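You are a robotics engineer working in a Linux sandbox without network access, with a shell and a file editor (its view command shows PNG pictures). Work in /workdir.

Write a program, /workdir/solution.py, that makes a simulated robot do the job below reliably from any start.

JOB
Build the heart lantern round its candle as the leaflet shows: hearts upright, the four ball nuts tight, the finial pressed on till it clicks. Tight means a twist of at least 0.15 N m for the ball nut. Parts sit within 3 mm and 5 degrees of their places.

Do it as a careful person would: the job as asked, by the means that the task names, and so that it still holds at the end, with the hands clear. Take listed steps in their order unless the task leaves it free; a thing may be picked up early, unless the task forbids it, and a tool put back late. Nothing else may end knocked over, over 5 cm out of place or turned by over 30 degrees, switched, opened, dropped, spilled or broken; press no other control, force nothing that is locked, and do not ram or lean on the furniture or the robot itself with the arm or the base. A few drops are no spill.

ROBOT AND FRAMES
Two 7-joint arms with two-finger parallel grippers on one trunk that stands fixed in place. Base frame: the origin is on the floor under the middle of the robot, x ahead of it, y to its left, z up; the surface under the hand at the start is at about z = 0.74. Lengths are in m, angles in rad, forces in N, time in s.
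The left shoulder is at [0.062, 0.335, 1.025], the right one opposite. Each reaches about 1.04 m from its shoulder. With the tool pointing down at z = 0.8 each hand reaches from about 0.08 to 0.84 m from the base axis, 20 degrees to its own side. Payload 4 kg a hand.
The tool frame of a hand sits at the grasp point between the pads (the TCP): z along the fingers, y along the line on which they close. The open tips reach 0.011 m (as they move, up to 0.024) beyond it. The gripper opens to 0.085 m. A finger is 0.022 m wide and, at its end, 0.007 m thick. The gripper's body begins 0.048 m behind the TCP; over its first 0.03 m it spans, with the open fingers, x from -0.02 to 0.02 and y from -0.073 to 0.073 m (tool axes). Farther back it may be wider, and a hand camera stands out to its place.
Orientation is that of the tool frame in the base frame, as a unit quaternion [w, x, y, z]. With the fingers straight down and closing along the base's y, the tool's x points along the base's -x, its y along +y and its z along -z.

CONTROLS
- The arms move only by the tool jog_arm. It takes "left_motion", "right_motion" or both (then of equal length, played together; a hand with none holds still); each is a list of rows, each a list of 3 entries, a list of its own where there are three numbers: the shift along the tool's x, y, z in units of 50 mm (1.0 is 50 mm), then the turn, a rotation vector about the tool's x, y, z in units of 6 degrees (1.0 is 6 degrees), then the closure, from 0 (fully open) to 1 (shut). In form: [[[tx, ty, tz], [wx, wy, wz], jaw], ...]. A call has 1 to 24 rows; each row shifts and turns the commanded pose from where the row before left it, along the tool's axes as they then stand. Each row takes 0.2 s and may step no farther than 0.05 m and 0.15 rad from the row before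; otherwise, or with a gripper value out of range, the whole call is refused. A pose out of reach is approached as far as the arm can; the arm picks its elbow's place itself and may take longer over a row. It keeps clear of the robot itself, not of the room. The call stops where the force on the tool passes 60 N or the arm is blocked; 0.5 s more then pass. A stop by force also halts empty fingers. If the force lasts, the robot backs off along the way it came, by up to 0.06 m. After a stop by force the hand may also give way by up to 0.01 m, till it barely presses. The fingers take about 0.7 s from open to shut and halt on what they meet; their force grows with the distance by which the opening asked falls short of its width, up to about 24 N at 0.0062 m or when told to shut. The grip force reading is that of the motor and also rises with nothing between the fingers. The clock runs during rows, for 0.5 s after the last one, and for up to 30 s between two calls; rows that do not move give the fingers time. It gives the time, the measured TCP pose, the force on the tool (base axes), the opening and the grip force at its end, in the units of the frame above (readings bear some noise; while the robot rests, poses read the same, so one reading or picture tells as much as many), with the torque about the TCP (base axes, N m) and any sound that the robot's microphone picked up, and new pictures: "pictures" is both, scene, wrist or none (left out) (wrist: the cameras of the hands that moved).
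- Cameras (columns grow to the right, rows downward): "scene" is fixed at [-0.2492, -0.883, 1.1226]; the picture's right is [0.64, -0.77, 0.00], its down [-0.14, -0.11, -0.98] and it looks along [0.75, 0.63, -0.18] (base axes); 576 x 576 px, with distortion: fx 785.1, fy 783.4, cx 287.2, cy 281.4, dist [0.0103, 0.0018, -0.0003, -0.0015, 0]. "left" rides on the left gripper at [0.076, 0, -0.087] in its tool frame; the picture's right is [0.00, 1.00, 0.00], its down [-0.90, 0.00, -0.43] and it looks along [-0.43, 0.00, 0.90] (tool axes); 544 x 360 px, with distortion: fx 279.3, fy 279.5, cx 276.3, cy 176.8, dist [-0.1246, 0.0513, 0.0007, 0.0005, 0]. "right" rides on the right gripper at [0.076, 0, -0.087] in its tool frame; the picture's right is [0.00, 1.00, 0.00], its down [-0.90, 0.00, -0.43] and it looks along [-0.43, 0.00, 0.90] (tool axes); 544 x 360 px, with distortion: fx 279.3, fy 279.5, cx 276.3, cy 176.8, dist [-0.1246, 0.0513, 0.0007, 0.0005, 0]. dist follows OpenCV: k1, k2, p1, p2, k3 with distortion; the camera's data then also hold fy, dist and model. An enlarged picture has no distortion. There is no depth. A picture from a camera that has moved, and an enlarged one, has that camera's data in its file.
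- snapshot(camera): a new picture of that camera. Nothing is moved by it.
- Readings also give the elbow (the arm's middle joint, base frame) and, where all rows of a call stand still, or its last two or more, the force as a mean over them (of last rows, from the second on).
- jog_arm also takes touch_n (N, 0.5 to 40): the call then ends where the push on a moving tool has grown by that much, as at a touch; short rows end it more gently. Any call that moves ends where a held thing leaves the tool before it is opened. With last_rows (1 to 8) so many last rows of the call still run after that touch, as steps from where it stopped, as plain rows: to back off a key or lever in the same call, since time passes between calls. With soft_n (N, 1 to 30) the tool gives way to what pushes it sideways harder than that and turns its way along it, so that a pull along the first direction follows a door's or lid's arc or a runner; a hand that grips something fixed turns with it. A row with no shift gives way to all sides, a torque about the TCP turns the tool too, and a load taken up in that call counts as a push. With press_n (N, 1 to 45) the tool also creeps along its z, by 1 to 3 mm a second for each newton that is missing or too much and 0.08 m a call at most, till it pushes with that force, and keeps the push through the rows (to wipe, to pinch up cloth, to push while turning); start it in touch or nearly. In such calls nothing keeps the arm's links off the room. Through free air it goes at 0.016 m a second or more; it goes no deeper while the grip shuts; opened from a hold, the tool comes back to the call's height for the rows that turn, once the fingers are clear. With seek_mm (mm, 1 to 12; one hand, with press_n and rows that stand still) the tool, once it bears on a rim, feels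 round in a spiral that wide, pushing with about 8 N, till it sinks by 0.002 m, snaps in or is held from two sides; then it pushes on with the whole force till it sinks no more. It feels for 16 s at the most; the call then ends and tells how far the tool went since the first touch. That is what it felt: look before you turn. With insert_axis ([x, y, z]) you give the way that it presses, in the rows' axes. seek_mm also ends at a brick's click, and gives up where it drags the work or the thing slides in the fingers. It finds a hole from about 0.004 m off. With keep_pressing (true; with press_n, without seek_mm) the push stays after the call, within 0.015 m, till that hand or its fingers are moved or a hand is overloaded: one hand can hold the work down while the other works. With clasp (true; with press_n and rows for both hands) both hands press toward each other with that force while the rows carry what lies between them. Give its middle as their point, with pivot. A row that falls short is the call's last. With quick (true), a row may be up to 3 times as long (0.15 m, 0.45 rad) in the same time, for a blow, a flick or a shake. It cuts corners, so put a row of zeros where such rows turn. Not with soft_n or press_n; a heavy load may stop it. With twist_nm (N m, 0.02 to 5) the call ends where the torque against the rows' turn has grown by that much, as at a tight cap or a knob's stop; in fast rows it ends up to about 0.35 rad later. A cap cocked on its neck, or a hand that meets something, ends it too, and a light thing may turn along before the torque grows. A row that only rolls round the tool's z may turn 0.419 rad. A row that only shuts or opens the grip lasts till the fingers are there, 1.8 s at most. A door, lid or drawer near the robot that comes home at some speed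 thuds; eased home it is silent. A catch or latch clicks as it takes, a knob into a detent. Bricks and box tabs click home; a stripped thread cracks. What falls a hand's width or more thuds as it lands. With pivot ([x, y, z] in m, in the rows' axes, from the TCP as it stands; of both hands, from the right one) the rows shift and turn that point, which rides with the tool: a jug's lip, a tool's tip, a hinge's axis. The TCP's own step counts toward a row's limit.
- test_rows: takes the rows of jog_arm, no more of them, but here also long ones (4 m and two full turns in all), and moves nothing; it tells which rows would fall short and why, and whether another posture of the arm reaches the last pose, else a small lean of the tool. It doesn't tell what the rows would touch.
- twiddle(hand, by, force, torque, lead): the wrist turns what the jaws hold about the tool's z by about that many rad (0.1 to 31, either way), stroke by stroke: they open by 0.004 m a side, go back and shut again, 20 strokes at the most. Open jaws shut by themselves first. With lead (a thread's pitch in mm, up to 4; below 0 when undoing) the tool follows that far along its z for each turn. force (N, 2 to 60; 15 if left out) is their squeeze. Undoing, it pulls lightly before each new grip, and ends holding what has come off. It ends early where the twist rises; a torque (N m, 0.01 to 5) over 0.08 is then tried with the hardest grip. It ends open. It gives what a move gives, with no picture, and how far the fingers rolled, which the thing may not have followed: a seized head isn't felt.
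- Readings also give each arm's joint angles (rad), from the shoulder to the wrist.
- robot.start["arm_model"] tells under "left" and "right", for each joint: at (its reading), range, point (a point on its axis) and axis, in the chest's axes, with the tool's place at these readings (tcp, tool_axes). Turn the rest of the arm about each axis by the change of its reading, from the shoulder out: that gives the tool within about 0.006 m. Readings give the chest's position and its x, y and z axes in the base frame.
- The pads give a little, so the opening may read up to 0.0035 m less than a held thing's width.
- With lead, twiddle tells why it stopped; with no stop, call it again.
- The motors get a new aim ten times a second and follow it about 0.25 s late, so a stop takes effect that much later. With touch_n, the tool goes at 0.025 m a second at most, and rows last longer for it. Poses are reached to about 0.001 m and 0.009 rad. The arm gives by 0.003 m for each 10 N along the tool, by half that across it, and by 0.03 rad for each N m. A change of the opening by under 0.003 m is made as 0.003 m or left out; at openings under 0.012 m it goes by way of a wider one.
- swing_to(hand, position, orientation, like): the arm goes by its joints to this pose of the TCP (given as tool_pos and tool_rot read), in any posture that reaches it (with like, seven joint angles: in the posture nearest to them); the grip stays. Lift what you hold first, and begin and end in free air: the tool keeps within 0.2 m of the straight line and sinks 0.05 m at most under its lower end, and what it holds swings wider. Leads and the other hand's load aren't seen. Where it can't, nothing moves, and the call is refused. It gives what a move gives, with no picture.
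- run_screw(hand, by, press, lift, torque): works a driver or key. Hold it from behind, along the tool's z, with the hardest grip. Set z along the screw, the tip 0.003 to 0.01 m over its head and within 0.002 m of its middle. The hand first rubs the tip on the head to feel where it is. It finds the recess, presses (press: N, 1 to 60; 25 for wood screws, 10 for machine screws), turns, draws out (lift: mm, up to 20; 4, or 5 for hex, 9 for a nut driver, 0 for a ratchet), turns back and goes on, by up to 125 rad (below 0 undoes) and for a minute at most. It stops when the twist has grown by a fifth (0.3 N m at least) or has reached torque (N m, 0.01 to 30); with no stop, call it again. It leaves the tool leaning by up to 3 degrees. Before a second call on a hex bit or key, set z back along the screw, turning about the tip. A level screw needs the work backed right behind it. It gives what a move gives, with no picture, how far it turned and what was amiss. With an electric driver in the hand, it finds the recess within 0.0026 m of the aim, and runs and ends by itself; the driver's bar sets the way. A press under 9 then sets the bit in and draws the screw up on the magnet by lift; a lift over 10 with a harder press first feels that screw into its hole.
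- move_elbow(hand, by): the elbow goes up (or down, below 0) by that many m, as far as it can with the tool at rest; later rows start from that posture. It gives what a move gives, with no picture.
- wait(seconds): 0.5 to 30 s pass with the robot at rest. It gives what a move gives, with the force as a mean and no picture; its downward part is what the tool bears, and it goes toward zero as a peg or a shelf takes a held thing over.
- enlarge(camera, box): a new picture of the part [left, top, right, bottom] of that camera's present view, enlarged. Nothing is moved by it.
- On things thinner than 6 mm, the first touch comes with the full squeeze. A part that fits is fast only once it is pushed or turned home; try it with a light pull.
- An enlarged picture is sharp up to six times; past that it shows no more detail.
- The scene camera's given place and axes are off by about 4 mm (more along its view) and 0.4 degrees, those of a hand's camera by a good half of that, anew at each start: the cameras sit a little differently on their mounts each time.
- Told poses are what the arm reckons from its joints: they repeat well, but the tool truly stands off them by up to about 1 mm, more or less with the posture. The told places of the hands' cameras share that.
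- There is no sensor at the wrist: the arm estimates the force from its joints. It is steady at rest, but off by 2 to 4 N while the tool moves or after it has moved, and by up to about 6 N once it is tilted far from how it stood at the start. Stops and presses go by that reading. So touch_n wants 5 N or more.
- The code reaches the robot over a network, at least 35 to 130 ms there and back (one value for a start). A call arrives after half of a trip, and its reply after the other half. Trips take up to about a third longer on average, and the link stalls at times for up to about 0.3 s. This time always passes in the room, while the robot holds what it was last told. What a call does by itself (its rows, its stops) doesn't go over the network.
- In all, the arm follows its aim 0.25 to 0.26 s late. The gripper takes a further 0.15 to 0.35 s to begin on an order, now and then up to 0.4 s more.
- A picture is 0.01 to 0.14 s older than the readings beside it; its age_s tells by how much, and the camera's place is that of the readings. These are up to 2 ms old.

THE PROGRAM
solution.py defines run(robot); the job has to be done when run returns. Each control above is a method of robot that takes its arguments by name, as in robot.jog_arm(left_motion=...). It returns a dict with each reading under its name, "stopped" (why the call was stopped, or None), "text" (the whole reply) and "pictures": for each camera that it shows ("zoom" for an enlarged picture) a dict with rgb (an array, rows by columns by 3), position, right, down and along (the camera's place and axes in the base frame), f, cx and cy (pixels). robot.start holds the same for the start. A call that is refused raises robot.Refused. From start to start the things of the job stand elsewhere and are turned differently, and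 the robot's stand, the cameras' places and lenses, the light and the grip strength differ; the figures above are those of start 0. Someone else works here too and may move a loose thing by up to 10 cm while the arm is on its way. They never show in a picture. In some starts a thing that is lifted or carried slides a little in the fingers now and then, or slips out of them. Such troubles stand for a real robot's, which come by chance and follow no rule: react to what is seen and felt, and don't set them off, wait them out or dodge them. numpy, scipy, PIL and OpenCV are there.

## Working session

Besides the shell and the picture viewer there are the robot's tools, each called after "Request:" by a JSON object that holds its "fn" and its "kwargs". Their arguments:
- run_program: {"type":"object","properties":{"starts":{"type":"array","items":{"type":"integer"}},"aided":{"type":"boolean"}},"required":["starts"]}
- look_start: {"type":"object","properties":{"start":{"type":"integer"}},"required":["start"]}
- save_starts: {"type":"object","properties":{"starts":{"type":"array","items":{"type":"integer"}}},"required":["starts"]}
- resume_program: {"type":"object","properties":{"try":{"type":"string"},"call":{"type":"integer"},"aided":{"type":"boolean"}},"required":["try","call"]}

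Start 0 reads:
t: 0.0
left_tool_pos: [0.531, 0.3771, 1.0538]
left_tool_rot: [0.001, 0.001, 1.0, 0.001]
left_contact_force: [0.0, 0.0, 0.0]
left_wrist_torque: [0.0, 0.0, 0.0]
left_grip_width: 0.0853
left_gripper_force: 0.1
left_joint angles: [0.454, 0.49, 0.922, 1.356, -0.386, 1.48, -2.697]
left_elbow: [0.2452, 0.2479, 1.3939]
right_tool_pos: [0.4454, -0.1138, 1.0884]
right_tool_rot: [0.0, 0.0, 1.0, 0.0]
right_contact_force: [0.0, 0.0, 0.0]
right_wrist_torque: [0.0, 0.0, 0.0]
right_grip_width: 0.0853
right_gripper_force: 0.0
right_joint angles: [0.227, 0.342, -0.415, 1.335, 0.136, 1.492, 2.508]
right_elbow: [0.1969, -0.304, 1.4221]
chest position: [-0.0001, 0.0001, 1.0248]
chest axes: [[1.0, 0.0, 0.0], [0.0, 1.0, 0.0], [0.0, 0.0, 1.0]]
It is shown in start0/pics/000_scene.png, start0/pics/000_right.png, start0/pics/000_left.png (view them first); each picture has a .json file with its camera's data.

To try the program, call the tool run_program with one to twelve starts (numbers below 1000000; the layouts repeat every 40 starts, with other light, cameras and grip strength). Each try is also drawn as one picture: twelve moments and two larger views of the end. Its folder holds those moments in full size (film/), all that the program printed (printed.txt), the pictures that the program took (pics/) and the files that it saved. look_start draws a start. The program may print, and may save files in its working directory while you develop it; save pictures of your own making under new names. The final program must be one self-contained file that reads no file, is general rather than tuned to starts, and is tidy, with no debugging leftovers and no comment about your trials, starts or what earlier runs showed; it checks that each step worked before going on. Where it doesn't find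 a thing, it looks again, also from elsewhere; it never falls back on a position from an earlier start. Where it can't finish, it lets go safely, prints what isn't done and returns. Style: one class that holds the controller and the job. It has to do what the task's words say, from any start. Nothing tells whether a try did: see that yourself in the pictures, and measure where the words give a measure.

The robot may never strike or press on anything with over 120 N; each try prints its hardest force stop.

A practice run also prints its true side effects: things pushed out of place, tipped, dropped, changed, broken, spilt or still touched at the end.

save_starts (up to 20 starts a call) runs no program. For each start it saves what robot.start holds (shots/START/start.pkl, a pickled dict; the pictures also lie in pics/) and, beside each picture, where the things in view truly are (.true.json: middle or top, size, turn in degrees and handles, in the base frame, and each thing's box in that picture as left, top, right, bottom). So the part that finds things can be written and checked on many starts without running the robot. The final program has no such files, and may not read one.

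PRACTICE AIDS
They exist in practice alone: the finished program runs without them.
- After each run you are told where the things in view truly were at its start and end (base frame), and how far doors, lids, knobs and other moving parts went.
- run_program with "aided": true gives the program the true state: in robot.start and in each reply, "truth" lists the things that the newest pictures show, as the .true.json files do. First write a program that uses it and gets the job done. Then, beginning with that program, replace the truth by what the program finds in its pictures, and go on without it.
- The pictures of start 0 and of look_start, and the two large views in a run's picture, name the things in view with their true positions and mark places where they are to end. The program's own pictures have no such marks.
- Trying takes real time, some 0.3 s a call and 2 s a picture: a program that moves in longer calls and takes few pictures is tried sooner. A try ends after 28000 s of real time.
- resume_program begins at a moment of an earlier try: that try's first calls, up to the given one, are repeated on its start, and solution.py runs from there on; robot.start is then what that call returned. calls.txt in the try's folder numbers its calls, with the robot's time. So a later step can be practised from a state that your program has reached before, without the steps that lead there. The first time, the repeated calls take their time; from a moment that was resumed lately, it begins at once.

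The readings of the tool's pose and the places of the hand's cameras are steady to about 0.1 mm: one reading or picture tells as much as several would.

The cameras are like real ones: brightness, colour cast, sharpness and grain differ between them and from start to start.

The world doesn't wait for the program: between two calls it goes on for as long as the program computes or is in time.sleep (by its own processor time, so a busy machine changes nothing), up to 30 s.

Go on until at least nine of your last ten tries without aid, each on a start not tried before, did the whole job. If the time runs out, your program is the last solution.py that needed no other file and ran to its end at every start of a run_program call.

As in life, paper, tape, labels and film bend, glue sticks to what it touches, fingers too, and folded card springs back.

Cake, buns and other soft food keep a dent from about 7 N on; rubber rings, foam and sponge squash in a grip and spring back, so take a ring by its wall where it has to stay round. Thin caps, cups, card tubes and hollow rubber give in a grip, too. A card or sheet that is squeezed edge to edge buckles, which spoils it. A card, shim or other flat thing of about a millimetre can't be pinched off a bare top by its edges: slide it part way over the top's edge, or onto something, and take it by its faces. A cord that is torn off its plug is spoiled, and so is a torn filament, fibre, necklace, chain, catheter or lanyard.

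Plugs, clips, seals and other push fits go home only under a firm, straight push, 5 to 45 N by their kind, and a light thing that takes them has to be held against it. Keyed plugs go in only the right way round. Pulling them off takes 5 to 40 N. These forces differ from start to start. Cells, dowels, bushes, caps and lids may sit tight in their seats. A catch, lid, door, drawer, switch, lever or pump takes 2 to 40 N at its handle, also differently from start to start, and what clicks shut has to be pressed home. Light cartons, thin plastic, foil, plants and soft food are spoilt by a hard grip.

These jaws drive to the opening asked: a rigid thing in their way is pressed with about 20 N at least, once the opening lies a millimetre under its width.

```bash
cd /workdir; ls -laR . | head -50; cat start0/pics/*.json; nproc; free -g; python3 -c "import cv2, scipy, numpy; print(cv2.__version__, scipy.__version__, numpy.__version__)"; pip list 2>/dev/null
```

```text
.:
total 16
drwxr-xr-x  4 agent agent 4096 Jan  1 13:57 .
drwxr-xr-x 22 root  root  4096 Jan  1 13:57 ..
drwxr-xr-x  2 agent agent 4096 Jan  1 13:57 pics
drwxr-xr-x  3 agent agent 4096 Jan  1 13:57 start0

./pics:
total 8
drwxr-xr-x 2 agent agent 4096 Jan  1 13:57 .
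drwxr-xr-x 4 agent agent 4096 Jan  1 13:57 ..

./start0:
total 12
drwxr-xr-x 3 agent agent 4096 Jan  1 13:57 .
drwxr-xr-x 4 agent agent 4096 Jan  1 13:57 ..
drwxr-xr-x 2 agent agent 4096 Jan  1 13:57 pics

./start0/pics:
total 1048
drwxr-xr-x 2 agent agent   4096 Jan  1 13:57 .
drwxr-xr-x 3 agent agent   4096 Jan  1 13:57 ..
-rw-r--r-- 1 agent agent    271 Jan  1  1970 000_left.json
-rw-r--r-- 1 agent agent 299838 Jan  1  1970 000_left.png
-rw-r--r-- 1 agent agent    273 Jan  1  1970 000_right.json
-rw-r--r-- 1 agent agent 252672 Jan  1  1970 000_right.png
-rw-r--r-- 1 agent agent    278 Jan  1  1970 000_scene.json
-rw-r--r-- 1 agent agent 495439 Jan  1  1970 000_scene.png
{"position": [0.4553, 0.3782, 1.1402], "right": [0.0007, 1.0, 0.0008], "down": [0.902, -0.0009, 0.4317], "along": [0.4317, 0.0004, -0.902], "f": 279.3, "cx": 276.3, "cy": 176.8, "fy": 279.5, "dist": [-0.1246, 0.0513, 0.0007, 0.0005, 0], "model": "radial", "age_s": 0.037}{"position": [0.3699, -0.1135, 1.1752], "right": [-0.0, 1.0, -0.0008], "down": [0.9027, 0.0004, 0.4303], "along": [0.4303, -0.0008, -0.9027], "f": 279.3, "cx": 276.3, "cy": 176.8, "fy": 279.5, "dist": [-0.1246, 0.0513, 0.0007, 0.0005, 0], "model": "radial", "age_s": 0.022}{"position": [-0.2492, -0.883, 1.1226], "right": [0.6433, -0.7656, 0.0], "down": [-0.1354, -0.1138, -0.9842], "along": [0.7535, 0.6332, -0.1768], "f": 785.1, "cx": 287.2, "cy": 281.4, "fy": 783.4, "dist": [0.0103, 0.0018, -0.0003, -0.0015, 0], "model": "radial", "age_s": 0.055}2
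               total        used        free      shared  buff/cache   available
Mem:               3           0           3           0           0           3
Swap:              0           0           0
4.12.0 1.16.1 2.3.5
```

View /workdir/start0/pics/000_scene.png

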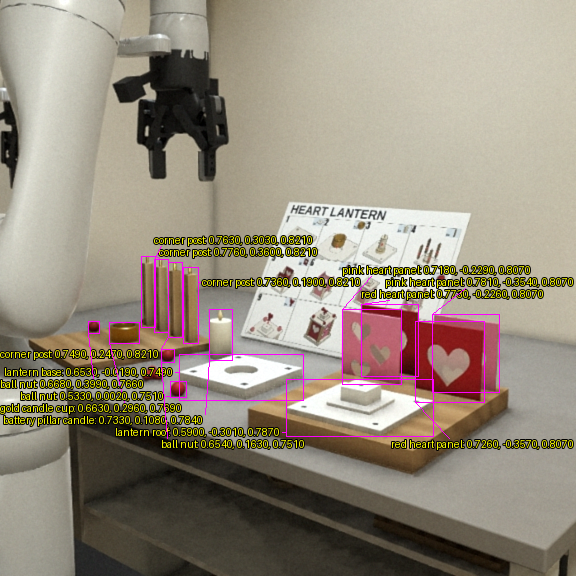

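View /workdir/start0/pics/000_right.png

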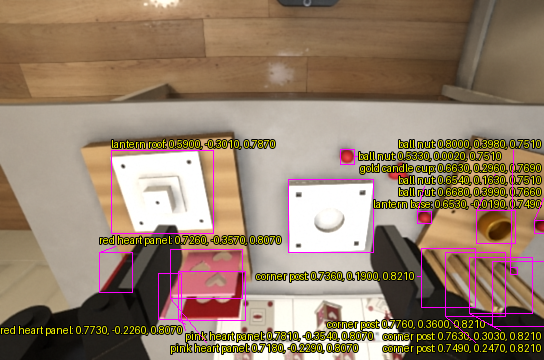

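View /workdir/start0/pics/000_left.png

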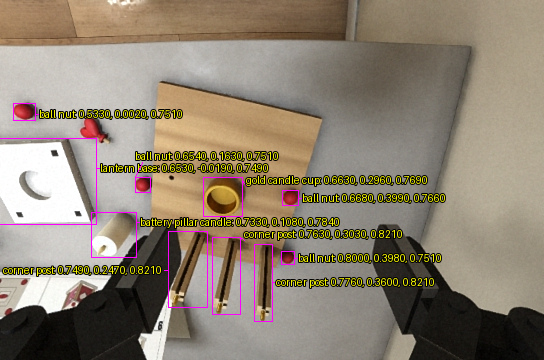

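Request:
{"fn": "save_starts", "kwargs": {"starts": [0,1,2,3,4,5,6,7,8,9,10,11,12,13,14,15,16,17,18,19]}}

```text
shots/0: start.pkl, pics/000_scene.true.json, pics/000_right.true.json, pics/000_left.true.json
shots/1: start.pkl, pics/000_scene.true.json, pics/000_right.true.json, pics/000_left.true.json
shots/2: start.pkl, pics/000_scene.true.json, pics/000_right.true.json, pics/000_left.true.json
shots/3: start.pkl, pics/000_scene.true.json, pics/000_right.true.json, pics/000_left.true.json
shots/4: start.pkl, pics/000_scene.true.json, pics/000_right.true.json, pics/000_left.true.json
shots/5: start.pkl, pics/000_scene.true.json, pics/000_right.true.json, pics/000_left.true.json
shots/6: start.pkl, pics/000_scene.true.json, pics/000_right.true.json, pics/000_left.true.json
shots/7: start.pkl, pics/000_scene.true.json, pics/000_right.true.json, pics/000_left.true.json
shots/8: start.pkl, pics/000_scene.true.json, pics/000_right.true.json, pics/000_left.true.json
shots/9: start.pkl, pics/000_scene.true.json, pics/000_right.true.json, pics/000_left.true.json
shots/10: start.pkl, pics/000_scene.true.json, pics/000_right.true.json, pics/000_left.true.json
shots/11: start.pkl, pics/000_scene.true.json, pics/000_right.true.json, pics/000_left.true.json
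shots/12: start.pkl, pics/000_scene.true.json, pics/000_right.true.json, pics/000_left.true.json
shots/13: start.pkl, pics/000_scene.true.json, pics/000_right.true.json, pics/000_left.true.json
shots/14: start.pkl, pics/000_scene.true.json, pics/000_right.true.json, pics/000_left.true.json
shots/15: start.pkl, pics/000_scene.true.json, pics/000_right.true.json, pics/000_left.true.json
shots/16: start.pkl, pics/000_scene.true.json, pics/000_right.true.json, pics/000_left.true.json
shots/17: start.pkl, pics/000_scene.true.json, pics/000_right.true.json, pics/000_left.true.json
shots/18: start.pkl, pics/000_scene.true.json, pics/000_right.true.json, pics/000_left.true.json
shots/19: start.pkl, pics/000_scene.true.json, pics/000_right.true.json, pics/000_left.true.json
```

```bash
cd /workdir; cat > solution.py <<'E'
import numpy as np, cv2
def run(robot):
    print({k:v for k,v in robot.start.items() if k not in('pictures',)})
    for b in ([240,190,480,380],[260,200,380,300],[350,200,470,300],[245,270,365,370],[330,270,450,370],[70,240,250,420],[320,290,520,450]):
        r=robot.enlarge(camera='scene',box=b)
        print(r['text'])
        print({k:v for k,v in r['pictures']['zoom'].items() if k!='rgb'}, r['pictures']['zoom']['rgb'].shape)
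E
```

```text
(no output)
```

Request:
{"fn": "run_program", "kwargs": {"starts": [0], "aided": true}}

```text
start 0: the program ran to its end; ended at 1 s after 7 calls; force stops 0; side effects: none; picture: runs/002_start0/film.png
truly, at the start (base frame, m): lantern base middle [0.653, -0.019, 0.749], turned 92.0 degrees; corner post middle [0.776, 0.36, 0.821], turned -103.0 degrees; red heart panel middle [0.773, -0.226, 0.807], turned -86.0 degrees; corner post middle [0.763, 0.303, 0.821], turned -103.0 degrees; pink heart panel middle [0.781, -0.354, 0.807], turned -86.0 degrees; corner post middle [0.749, 0.247, 0.821], turned -103.0 degrees; red heart panel middle [0.726, -0.357, 0.807], turned -86.0 degrees; corner post middle [0.736, 0.19, 0.821], turned -103.0 degrees; pink heart panel middle [0.718, -0.229, 0.807], turned -86.0 degrees; gold candle cup middle [0.663, 0.296, 0.769], turned -103.0 degrees; battery pillar candle middle [0.733, 0.108, 0.784], turned 85.0 degrees; lantern roof middle [0.59, -0.301, 0.787], turned -86.0 degrees; ball nut middle [0.668, 0.399, 0.766], turned 154.0 degrees; ball nut middle [0.533, 0.002, 0.751], turned 50.0 degrees; ball nut middle [0.654, 0.163, 0.751], turned 180.0 degrees; ball nut middle [0.8, 0.398, 0.751], turned -169.0 degrees
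truly, at the end (base frame, m): lantern base middle [0.653, -0.019, 0.749], turned 92.0 degrees; corner post middle [0.776, 0.36, 0.821], turned -103.0 degrees; red heart panel middle [0.773, -0.226, 0.807], turned -86.0 degrees; corner post middle [0.763, 0.303, 0.821], turned -103.0 degrees; pink heart panel middle [0.781, -0.354, 0.807], turned -86.0 degrees; corner post middle [0.749, 0.247, 0.821], turned -103.0 degrees; red heart panel middle [0.726, -0.357, 0.807], turned -86.0 degrees; corner post middle [0.736, 0.19, 0.821], turned -103.0 degrees; pink heart panel middle [0.718, -0.229, 0.807], turned -86.0 degrees; gold candle cup middle [0.663, 0.296, 0.769], turned -103.0 degrees; battery pillar candle middle [0.733, 0.108, 0.784], turned 85.0 degrees; lantern roof middle [0.59, -0.301, 0.787], turned -86.0 degrees; ball nut middle [0.668, 0.399, 0.766], turned 154.0 degrees; ball nut middle [0.533, 0.002, 0.751], turned 50.0 degrees; ball nut middle [0.654, 0.163, 0.751], turned 180.0 degrees; ball nut middle [0.8, 0.398, 0.751], turned -169.0 degrees
[0.4457, -0.1139, 0.3731], [0.4456, -0.1138, 0.2056]], 'axis': [[0.0, 0.0, 1.0], [-0.2253, 0.9743, 0.0], [-0.3274, -0.0757, -0.9418], [-0.577, 0.8054, 0.1358], [-0.804, -0.5893, 0.0793], [-0.5912, 0.8065, 0.0001], [0.0002, 0.0, 1.0]], 'slides': [False, False, False, False, False, False, False], 'tcp': [0.4455, -0.1138, 0.0636], 'tool_axes': [[-1.0, 0.0008, 0.0002], [0.0008, 1.0, 0.0], [-0.0002, 0.0, -1.0]]}}}
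2.40 times; it has an f, cx and cy of its own
{'position': array([-0.2492, -0.883 ,  1.1226]), 'right': array([ 0.6433, -0.7656,  0.    ]), 'down': array([-0.1354, -0.1138, -0.9842]), 'along': array([ 0.7535,  0.6332, -0.1768]), 'f': 1883.1, 'cx': 113.2, 'cy': 279.2, 'age_s': 0.058} (576, 576, 3)
4.80 times; it has an f, cx and cy of its own
{'position': array([-0.2492, -0.883 ,  1.1226]), 'right': array([ 0.6433, -0.7656,  0.    ]), 'down': array([-0.1354, -0.1138, -0.9842]), 'along': array([ 0.7535,  0.6332, -0.1768]), 'f': 3767.6, 'cx': 130.2, 'cy': 438.9, 'age_s': 0.091} (576, 576, 3)
4.80 times; it has an f, cx and cy of its own
{'position': array([-0.2492, -0.883 ,  1.1226]), 'right': array([ 0.6433, -0.7656,  0.    ]), 'down': array([-0.1354, -0.1138, -0.9842]), 'along': array([ 0.7535,  0.6332, -0.1768]), 'f': 3767.6, 'cx': -301.5, 'cy': 438.9, 'age_s': 0.077} (576, 576, 3)
4.80 times; it has an f, cx and cy of its own
{'position': array([-0.2492, -0.883 ,  1.1226]), 'right': array([ 0.6433, -0.7656,  0.    ]), 'down': array([-0.1354, -0.1138, -0.9842]), 'along': array([ 0.7535,  0.6332, -0.1768]), 'f': 3767.6, 'cx': 202.3, 'cy': 102.1, 'age_s': 0.053} (576, 576, 3)
4.80 times; it has an f, cx and cy of its own
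{'position': array([-0.2492, -0.883 ,  1.1226]), 'right': array([ 0.6433, -0.7656,  0.    ]), 'down': array([-0.1354, -0.1138, -0.9842]), 'along': array([ 0.7535,  0.6332, -0.1768]), 'f': 3767.6, 'cx': -205.7, 'cy': 102.1, 'age_s': 0.086} (576, 576, 3)
3.19 times; it has an f, cx and cy of its own
{'position': array([-0.2492, -0.883 ,  1.1226]), 'right': array([ 0.6433, -0.7656,  0.    ]), 'down': array([-0.1354, -0.1138, -0.9842]), 'along': array([ 0.7535,  0.6332, -0.1768]), 'f': 2508.2, 'cx': 693.5, 'cy': 132.3, 'age_s': 0.062} (576, 576, 3)
2.88 times; it has an f, cx and cy of its own
{'position': array([-0.2492, -0.883 ,  1.1226]), 'right': array([ 0.6433, -0.7656,  0.    ]), 'down': array([-0.1354, -0.1138, -0.9842]), 'along': array([ 0.7535,  0.6332, -0.1768]), 'f': 2259.9, 'cx': -94.4, 'cy': 32.3, 'age_s': 0.105} (576, 576, 3)
```

```bash
cd /workdir; ls -R runs | head -50; cat runs/002_start0/printed.txt | head -c 6000; echo; cat shots/0/pics/000_left.true.json
```

```text
runs:
002_start0

runs/002_start0:
calls.txt
film
film.png
pics
printed.txt
solution.py

runs/002_start0/film:
00_0s.png
01_0s.png
02_0s.png
03_0s.png
04_0s.png
05_0s.png
06_1s.png
07_1s.png
08_1s.png
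09_1s.png
10_1s.png
11_1s.png

runs/002_start0/pics:
000_left.json
000_left.png
000_right.json
000_right.png
000_scene.json
000_scene.png
001_zoom.json
001_zoom.png
002_zoom.json
002_zoom.png
003_zoom.json
003_zoom.png
004_zoom.json
004_zoom.png
005_zoom.json
005_zoom.png
006_zoom.json
006_zoom.png
007_zoom.json
007_zoom.png
{'stopped': None, 'text': 't: 0.0\nleft_tool_pos: [0.531, 0.3771, 1.0538]\nleft_tool_rot: [0.001, 0.001, 1.0, 0.001]\nleft_contact_force: [0.0, 0.0, 0.0]\nleft_wrist_torque: [0.0, 0.0, 0.0]\nleft_grip_width: 0.0853\nleft_gripper_force: 0.1\nleft_joint angles: [0.454, 0.49, 0.922, 1.356, -0.386, 1.48, -2.697]\nleft_elbow: [0.2452, 0.2479, 1.3939]\nright_tool_pos: [0.4454, -0.1138, 1.0884]\nright_tool_rot: [0.0, 0.0, 1.0, 0.0]\nright_contact_force: [0.0, 0.0, 0.0]\nright_wrist_torque: [0.0, 0.0, 0.0]\nright_grip_width: 0.0853\nright_gripper_force: 0.0\nright_joint angles: [0.227, 0.342, -0.415, 1.335, 0.136, 1.492, 2.508]\nright_elbow: [0.1969, -0.304, 1.4221]\nchest position: [-0.0001, 0.0001, 1.0248]\nchest axes: [[1.0, 0.0, 0.0], [0.0, 1.0, 0.0], [0.0, 0.0, 1.0]]', 't': 0.0, 'left_tool_pos': [0.531, 0.3771, 1.0538], 'left_tool_rot': [0.001, 0.001, 1.0, 0.001], 'left_contact_force': [0.0, 0.0, 0.0], 'left_wrist_torque': [0.0, 0.0, 0.0], 'left_grip_width': 0.0853, 'left_gripper_force': 0.1, 'left_joint angles': [0.454, 0.49, 0.922, 1.356, -0.386, 1.48, -2.697], 'left_elbow': [0.2452, 0.2479, 1.3939], 'right_tool_pos': [0.4454, -0.1138, 1.0884], 'right_tool_rot': [0.0, 0.0, 1.0, 0.0], 'right_contact_force': [0.0, 0.0, 0.0], 'right_wrist_torque': [0.0, 0.0, 0.0], 'right_grip_width': 0.0853, 'right_gripper_force': 0.0, 'right_joint angles': [0.227, 0.342, -0.415, 1.335, 0.136, 1.492, 2.508], 'right_elbow': [0.1969, -0.304, 1.4221], 'chest position': [-0.0001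, 0.0001, 1.0248], 'chest axes': [[1.0, 0.0, 0.0], [0.0, 1.0, 0.0], [0.0, 0.0, 1.0]], 'truth': [{'name': 'lantern base', 'centre': [0.653, -0.019, 0.749], 'size': [0.144, 0.144, 0.018], 'yaw': 92.0, 'tilt': 0, 'foot_top_z': [0.74, 0.758]}, {'name': 'corner post', 'centre': [0.776, 0.36, 0.821], 'size': [0.018, 0.018, 0.156], 'yaw': -103.0, 'tilt': 0, 'foot_top_z': [0.743, 0.899]}, {'name': 'red heart panel', 'centre': [0.773, -0.226, 0.807], 'size': [0.101, 0.004, 0.128], 'yaw': -86.0, 'tilt': 0, 'foot_top_z': [0.743, 0.871]}, {'name': 'corner post', 'centre': [0.763, 0.303, 0.821], 'size': [0.018, 0.018, 0.156], 'yaw': -103.0, 'tilt': 0, 'foot_top_z': [0.743, 0.899]}, {'name': 'pink heart panel', 'centre': [0.781, -0.354, 0.807], 'size': [0.101, 0.004, 0.128], 'yaw': -86.0, 'tilt': 0, 'foot_top_z': [0.743, 0.871]}, {'name': 'corner post', 'centre': [0.749, 0.247, 0.821], 'size': [0.018, 0.018, 0.156], 'yaw': -103.0, 'tilt': 0, 'foot_top_z': [0.743, 0.899]}, {'name': 'red heart panel', 'centre': [0.726, -0.357, 0.807], 'size': [0.101, 0.004, 0.128], 'yaw': -86.0, 'tilt': 0, 'foot_top_z': [0.743, 0.871]}, {'name': 'corner post', 'centre': [0.736, 0.19, 0.821], 'size': [0.018, 0.018, 0.156], 'yaw': -103.0, 'tilt': 0, 'foot_top_z': [0.743, 0.899]}, {'name': 'pink heart panel', 'centre': [0.718, -0.229, 0.807], 'size': [0.101, 0.004, 0.128], 'yaw': -86.0, 'tilt': 0, 'foot_top_z': [0.743, 0.871]}, {'name': 'gold candle cup', 'centre': [0.663, 0.296, 0.769], 'size': [0.054, 0.054, 0.029], 'yaw': -103.0, 'tilt': 0, 'foot_top_z': [0.755, 0.784]}, {'name': 'battery pillar candle', 'centre': [0.733, 0.108, 0.784], 'size': [0.04, 0.04, 0.089], 'yaw': 85.0, 'tilt': 0, 'foot_top_z': [0.74, 0.829]}, {'name': 'lantern roof', 'centre': [0.59, -0.301, 0.787], 'size': [0.144, 0.144, 0.034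], 'yaw': -86.0, 'tilt': 0, 'foot_top_z': [0.77, 0.804]}, {'name': 'ball nut', 'centre': [0.668, 0.399, 0.766], 'size': [0.024, 0.024, 0.021], 'yaw': 154.0, 'tilt': 0, 'foot_top_z': [0.755, 0.776]}, {'name': 'ball nut', 'centre': [0.533, 0.002, 0.751], 'size': [0.024, 0.024, 0.021], 'yaw': 50.0, 'tilt': 0, 'foot_top_z': [0.74, 0.761]}, {'name': 'ball nut', 'centre': [0.654, 0.163, 0.751], 'size': [0.024, 0.024, 0.021], 'yaw': 180.0, 'tilt': 0, 'foot_top_z': [0.74, 0.761]}, {'name': 'ball nut', 'centre': [0.8, 0.398, 0.751], 'size': [0.024, 0.024, 0.021], 'yaw': -169.0, 'tilt': 0, 'foot_top_z': [0.74, 0.761]}], 'arm_model': {'left': {'at': [0.45466, 0.48991, 0.92223, 1.3556, -0.38502, 1.47969, -2.69688], 'range': [[-3.05433, 3.05433], [-2.19911, 2.19911], [-3.05433, 3.05433], [0.03491, 2.53073], [-3.05433, 3.05433], [-2.04204, 2.04204], [-3.05433, 3.05433]], 'point': [[0.06, 0.33, -0.1284], [0.0624, 0.3348, 0.0], [0.1541, 0.2971, 0.1856], [0.2454, 0.2482, 0.3689], [0.4353, 0.3317, 0.3479], [0.5307, 0.3768, 0.3384], [0.5309, 0.3769, 0.171]], 'axis': [[0.0, 0.0, -1.0], [0.4391, 0.8984, 0.0], [0.4227, -0.2066, 0.8824], [-0.3666, 0.8515, 0.375], [0.9, 0.4267, -0.0892], [-0.4284, 0.9036, 0.0009], [0.0011, 0.0015, -1.0]], 'slides': [False, False, False, False, False, False, False], 'tcp': [0.5311, 0.3771, 0.0289], 'tool_axes': [[-1.0, 0.002, -0.0011], [0.002, 1.0, 0.0015], [0.0011, 0.0015, -1.0]]}, 'right': {'at': [0.22724, 0.34278, -0.41609, 1.33535, 0.13666, 1.49156, 2.50821], 'range': [[-3.05433, 3.05433], [-2.19911, 2.19911], [-3.05433, 3.05433], [0.03491, 2.53073], [-3.05433, 3.05433], [-2.04204, 2.04204], [-3.05433, 3.05433]], 'point': [[0.06, -0.33, -0.1284], [0.0612, -0.3352, 0.0], [0.1315, -0.3255, 0.1981], [0.1967, -0.3045, 0.3972], [0.3606, -0.1765, 0.3815], [0.4457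, -0.1139, 0.3731], [0.4456, -0.1138, 0.2056]], 'axis': [[0.0, 0.0, 1.0], [-0.2253, 0.9743, 0.0], [-0.3274, -0.0757, -0.9418], [-0.577, 0.8054, 0.1358], [-0.804, -0.5893, 0.0793], [-0.5912, 0.8065, 0.0001], [0.0002, 0.0, 1.0]], 'slides': [False, False, False, False, False, False, False], 'tcp': [0.4455, -0.1138, 0.0636], 'tool_axes': [[-1.0, 0.0008, 0.0002], [0.0008, 1.0, 0.0], [-0.0002, 0.0, -1.0]]}}}
2.40 times; it has an f, cx and cy of its own
{'position': array([-0.2492, -0.883 ,  1.1226]), 'right': array([ 0.6433, -0.7656,  0.    ]), 'down': array([-0.1354, -0.1138, -0.9842]), 'along': array([ 0.7535,  0.6332, -0.1768]), 'f': 1883.1, 'cx': 113.2, 'cy': 279.2, 'age_s': 0.058} (576, 576, 3)
4.80 times; it has an f, cx and cy of its own
{'position': array([-0.2492, -0.883 ,  1.1226]), 'right': array([ 0.6433, -0.7656,  0.    ]), 'down': array([-0.1354, -0.1138, -0.9842]), 'along': array([ 0.7535,  0.6332,
{"time_s": 0.0, "things": [{"name": "lantern base", "centre": [0.653, -0.019, 0.749], "size": [0.144, 0.144, 0.018], "yaw": 92.0, "tilt": 0, "foot_top_z": [0.74, 0.758], "box": [-1, 138, 96, 224]}, {"name": "corner post", "centre": [0.776, 0.36, 0.821], "size": [0.018, 0.018, 0.156], "yaw": -103.0, "tilt": 0, "foot_top_z": [0.743, 0.899], "box": [254, 244, 272, 321]}, {"name": "red heart panel", "centre": [0.773, -0.226, 0.807], "size": [0.101, 0.004, 0.128], "yaw": -86.0, "tilt": 0, "foot_top_z": [0.743, 0.871]}, {"name": "corner post", "centre": [0.763, 0.303, 0.821], "size": [0.018, 0.018, 0.156], "yaw": -103.0, "tilt": 0, "foot_top_z": [0.743, 0.899], "box": [212, 237, 240, 314]}, {"name": "pink heart panel", "centre": [0.781, -0.354, 0.807], "size": [0.101, 0.004, 0.128], "yaw": -86.0, "tilt": 0, "foot_top_z": [0.743, 0.871]}, {"name": "corner post", "centre": [0.749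, 0.247, 0.821], "size": [0.018, 0.018, 0.156], "yaw": -103.0, "tilt": 0, "foot_top_z": [0.743, 0.899], "box": [168, 231, 207, 307]}, {"name": "red heart panel", "centre": [0.726, -0.357, 0.807], "size": [0.101, 0.004, 0.128], "yaw": -86.0, "tilt": 0, "foot_top_z": [0.743, 0.871]}, {"name": "corner post", "centre": [0.736, 0.19, 0.821], "size": [0.018, 0.018, 0.156], "yaw": -103.0, "tilt": 0, "foot_top_z": [0.743, 0.899]}, {"name": "pink heart panel", "centre": [0.718, -0.229, 0.807], "size": [0.101, 0.004, 0.128], "yaw": -86.0, "tilt": 0, "foot_top_z": [0.743, 0.871]}, {"name": "gold candle cup", "centre": [0.663, 0.296, 0.769], "size": [0.054, 0.054, 0.029], "yaw": -103.0, "tilt": 0, "foot_top_z": [0.755, 0.784], "box": [203, 177, 242, 216]}, {"name": "battery pillar candle", "centre": [0.733, 0.108, 0.784], "size": [0.04, 0.04, 0.089], "yaw": 85.0, "tilt": 0, "foot_top_z": [0.74, 0.829], "box": [91, 212, 136, 257]}, {"name": "lantern roof", "centre": [0.59, -0.301, 0.787], "size": [0.144, 0.144, 0.034], "yaw": -86.0, "tilt": 0, "foot_top_z": [0.77, 0.804]}, {"name": "ball nut", "centre": [0.668, 0.399, 0.766], "size": [0.024, 0.024, 0.021], "yaw": 154.0, "tilt": 0, "foot_top_z": [0.755, 0.776], "box": [282, 190, 298, 205]}, {"name": "ball nut", "centre": [0.533, 0.002, 0.751], "size": [0.024, 0.024, 0.021], "yaw": 50.0, "tilt": 0, "foot_top_z": [0.74, 0.761], "box": [13, 103, 35, 120]}, {"name": "ball nut", "centre": [0.654, 0.163, 0.751], "size": [0.024, 0.024, 0.021], "yaw": 180.0, "tilt": 0, "foot_top_z": [0.74, 0.761], "box": [135, 177, 150, 192]}, {"name": "ball nut", "centre": [0.8, 0.398, 0.751], "size": [0.024, 0.024, 0.021], "yaw": -169.0, "tilt": 0, "foot_top_z": [0.74, 0.761], "box": [281, 251, 294, 264]}]}
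```

View /workdir/runs/002_start0/pics/001_zoom.png

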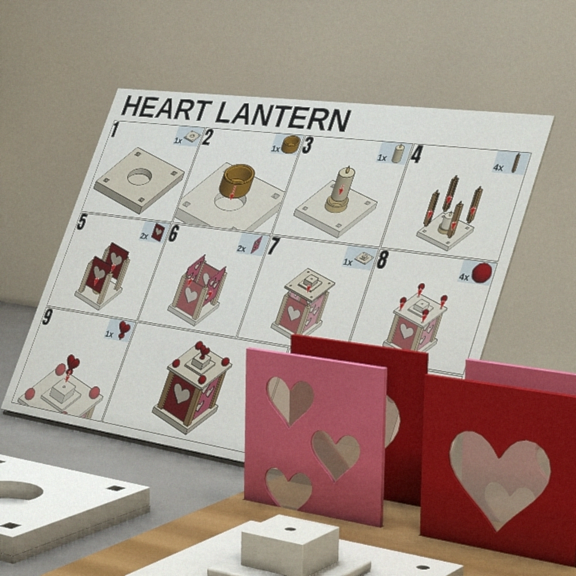

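View /workdir/runs/002_start0/pics/006_zoom.png

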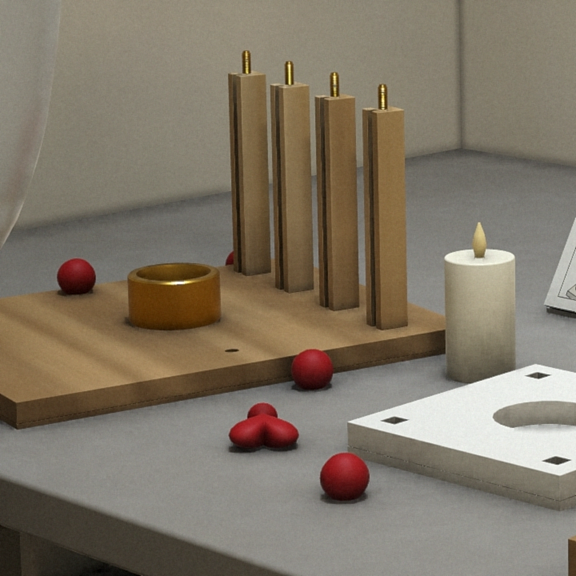

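View /workdir/runs/002_start0/pics/007_zoom.png

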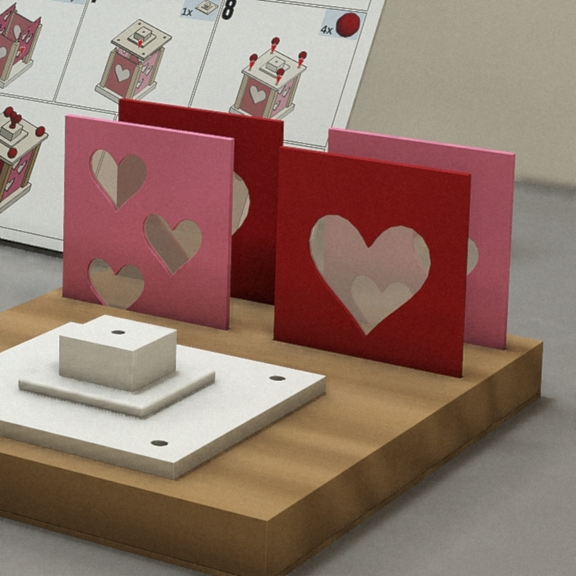

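View /workdir/runs/002_start0/film.png

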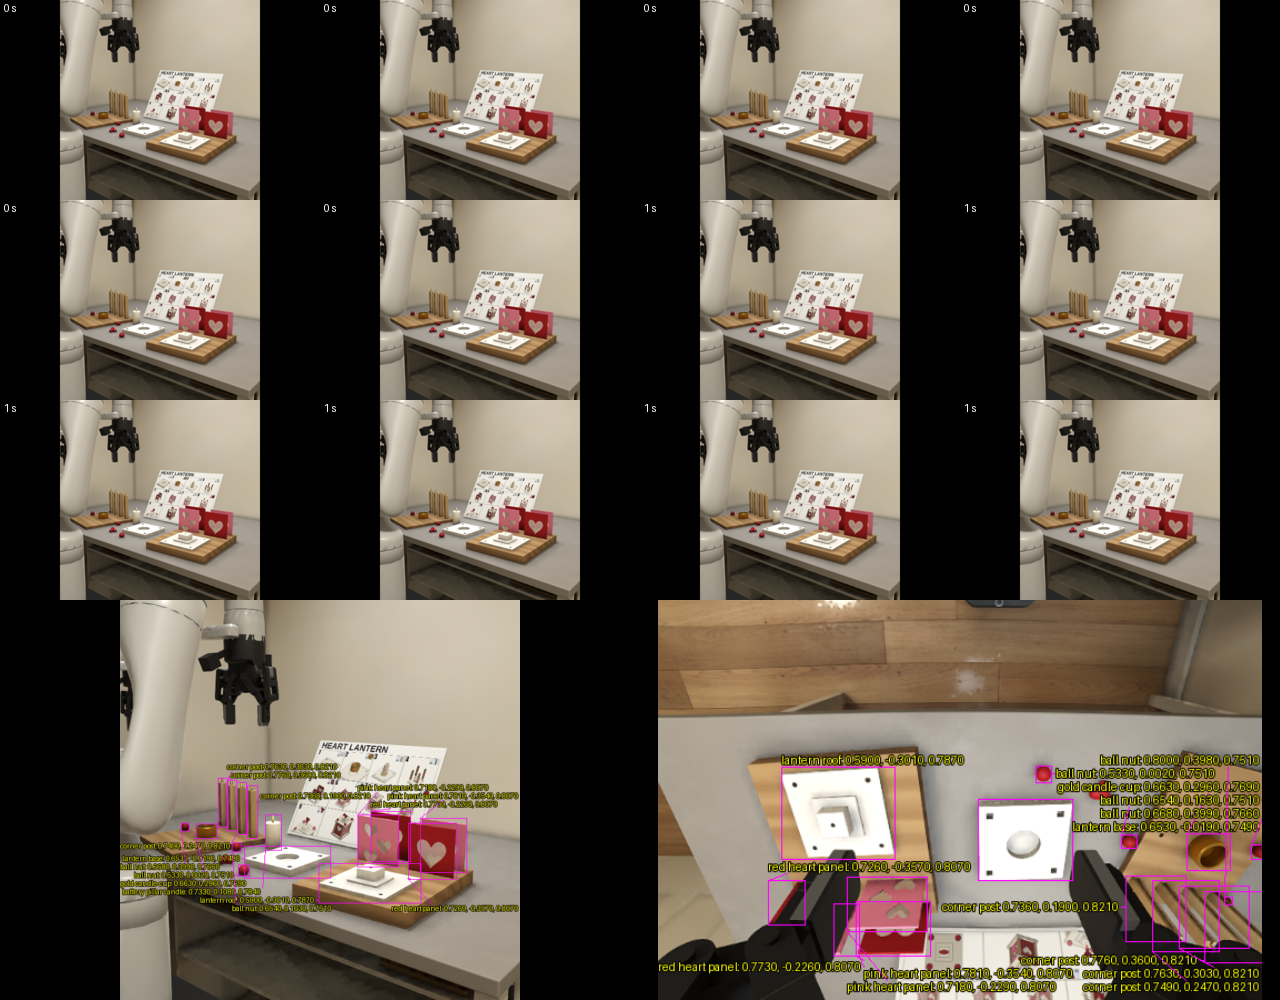

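```bash
cd /workdir; mkdir -p v; cat > mont.py <<'E'
import cv2, numpy as np, sys
def mont(files,out,cols,scale=1.0,labels=None):
    ims=[cv2.imread(f) if isinstance(f,str) else f for f in files]
    ims=[cv2.resize(i,None,fx=scale,fy=scale,interpolation=cv2.INTER_AREA if scale<1 else cv2.INTER_CUBIC) for i in ims]
    h=max(i.shape[0] for i in ims); w=max(i.shape[1] for i in ims)
    rows=(len(ims)+cols-1)//cols
    M=np.zeros((rows*h,cols*w,3),np.uint8)
    for k,i in enumerate(ims):
        if i.ndim==2: i=cv2.cvtColor(i,cv2.COLOR_GRAY2BGR)
        i=i.copy()
        lab=labels[k] if labels else (files[k].split('/')[-1][:-4] if isinstance(files[k],str) else str(k))
        cv2.putText(i,str(lab),(3,14),0,0.5,(0,255,255),1)
        M[k//cols*h:k//cols*h+i.shape[0],k%cols*w:k%cols*w+i.shape[1]]=i
    cv2.imwrite(out,M)
if __name__=='__main__':
    mont(sys.argv[4:],sys.argv[1],int(sys.argv[2]),float(sys.argv[3]))
E
python3 - <<'E'
import pickle,cv2,numpy as np
from mont import mont
S=[pickle.load(open(f'shots/{i}/start.pkl','rb')) for i in range(20)]
mont([s['pictures']['scene']['rgb'][:,:,::-1].copy() for s in S],'v/scenes.png',5,0.65)
mont([s['pictures']['right']['rgb'][:,:,::-1].copy() for s in S],'v/rights.png',4,0.8)
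mont([s['pictures']['left']['rgb'][:,:,::-1].copy() for s in S],'v/lefts.png',4,0.8)
for i,s in enumerate(S):
    print(i,s['left_tool_pos'],s['right_tool_pos'],s['right_tool_rot'],s['chest position'],s['pictures']['scene']['position'],s['pictures']['scene']['f'],s['pictures']['left']['f'],s['pictures']['left']['rgb'].shape)
print(S[0]['pictures']['left'].keys())
E
```

```text
0 [0.531, 0.3771, 1.0538] [0.4454, -0.1138, 1.0884] [0.0, 0.0, 1.0, 0.0] [-0.0001, 0.0001, 1.0248] [-0.2492 -0.883   1.1226] 785.1 279.3 (360, 544, 3)
1 [0.4853, 0.2452, 0.9972] [0.5301, -0.1186, 1.021] [0.0, -0.001, 1.0, 0.001] [0.0001, 0.0, 1.0247] [-0.0783 -0.7928  1.097 ] 611.9 279.3 (360, 544, 3)
2 [0.5397, 0.4421, 0.9896] [0.5309, -0.1162, 0.9817] [0.0, 0.0, 1.0, 0.0] [-0.0, 0.0, 1.0247] [ 0.338  -0.8535  1.1898] 603.7 279.3 (360, 544, 3)
3 [0.5316, 0.345, 1.0215] [0.3733, -0.046, 1.0892] [0.0, 0.0, 1.0, -0.001] [-0.0, -0.0002, 1.0248] [ 0.1316 -0.7653  1.2968] 595.4 279.3 (360, 544, 3)
4 [0.4775, 0.2597, 1.0796] [0.4956, -0.2221, 0.9878] [0.0, 0.001, 1.0, 0.0] [0.0001, -0.0002, 1.0248] [ 0.3328 -0.9908  1.1384] 642.2 279.3 (360, 544, 3)
5 [0.4346, 0.327, 1.0654] [0.4544, -0.068, 1.0146] [0.001, -0.001, 1.0, 0.0] [0.0001, 0.0, 1.0248] [-0.2067 -1.0164  1.122 ] 748.0 279.3 (360, 544, 3)
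6 [0.4198, 0.4233, 1.0894] [0.3764, 0.0052, 1.0757] [0.0, 0.001, 1.0, 0.001] [-0.0001, -0.0, 1.0248] [ 0.0216 -1.1216  1.3136] 785.1 279.3 (360, 544, 3)
7 [0.5032, 0.4141, 1.0496] [0.3752, -0.0266, 1.0601] [0.0, 0.0, 1.0, 0.0] [-0.0001, -0.0001, 1.0248] [-0.1124 -0.9829  1.3149] 785.1 279.3 (360, 544, 3)
8 [0.4972, 0.2192, 1.0102] [0.5087, -0.1929, 1.0066] [0.001, 0.002, 1.0, 0.0] [-0.0001, -0.0001, 1.0246] [-0.1081 -1.1255  1.2602] 785.1 279.3 (360, 544, 3)
9 [0.5089, 0.1905, 0.9949] [0.4326, -0.1551, 1.0558] [0.0, 0.0, 1.0, 0.0] [-0.0, -0.0, 1.025] [-0.1073 -1.1294  1.268 ] 785.1 279.3 (360, 544, 3)
10 [0.5513, 0.3199, 0.9864] [0.5106, -0.187, 1.0311] [0.001, 0.001, 1.0, 0.0] [-0.0001, 0.0001, 1.0251] [ 0.0869 -1.2258  1.2388] 736.3 279.3 (360, 544, 3)
11 [0.4722, 0.2692, 1.0279] [0.4466, -0.1095, 1.0379] [0.0, 0.0, 1.0, 0.0] [-0.0001, 0.0001, 1.0247] [-0.1558 -1.045   1.2273] 785.1 279.3 (360, 544, 3)
12 [0.5205, 0.3505, 0.986] [0.4414, -0.1295, 1.0719] [0.001, 0.0, 1.0, 0.0] [0.0002, -0.0001, 1.0246] [-0.0178 -0.7315  1.111 ] 631.3 279.3 (360, 544, 3)
13 [0.4912, 0.2313, 1.0627] [0.4379, -0.1394, 1.0591] [0.0, -0.001, 1.0, 0.001] [-0.0001, -0.0001, 1.0249] [ 0.0446 -1.137   1.2584] 782.3 279.3 (360, 544, 3)
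14 [0.4852, 0.3243, 1.0413] [0.4507, -0.0907, 1.0535] [0.0, -0.001, 1.0, 0.0] [-0.0001, 0.0001, 1.0249] [ 0.0389 -1.0078  1.1804] 785.1 279.3 (360, 544, 3)
15 [0.4854, 0.3222, 1.0711] [0.4366, -0.1431, 1.0459] [0.0, 0.0, 1.0, 0.001] [-0.0001, -0.0002, 1.0249] [ 0.3111 -0.8406  1.1704] 579.3 279.3 (360, 544, 3)
16 [0.4849, 0.3973, 0.9908] [0.3759, 0.0114, 1.0793] [0.0, 0.0, 1.0, 0.0] [0.0002, -0.0, 1.025] [ 0.1491 -1.0379  1.3321] 713.6 279.3 (360, 544, 3)
17 [0.46, 0.2899, 1.0763] [0.4329, -0.157, 1.0581] [0.0, 0.001, 1.0, 0.0] [0.0001, 0.0001, 1.0248] [-0.185  -1.0684  1.2771] 785.1 279.3 (360, 544, 3)
18 [0.4759, 0.454, 1.0575] [0.4558, -0.0636, 1.0773] [0.001, 0.001, 1.0, 0.001] [0.0, 0.0001, 1.0249] [-0.1337 -1.0953  1.259 ] 778.3 279.3 (360, 544, 3)
19 [0.5253, 0.2509, 1.0108] [0.4407, -0.1313, 1.0764] [0.0, 0.0, 1.0, 0.0] [-0.0001, -0.0001, 1.0247] [ 0.1444 -1.2109  1.4517] 785.1 279.3 (360, 544, 3)
dict_keys(['position', 'right', 'down', 'along', 'f', 'cx', 'cy', 'fy', 'dist', 'model', 'age_s', 'rgb'])
```

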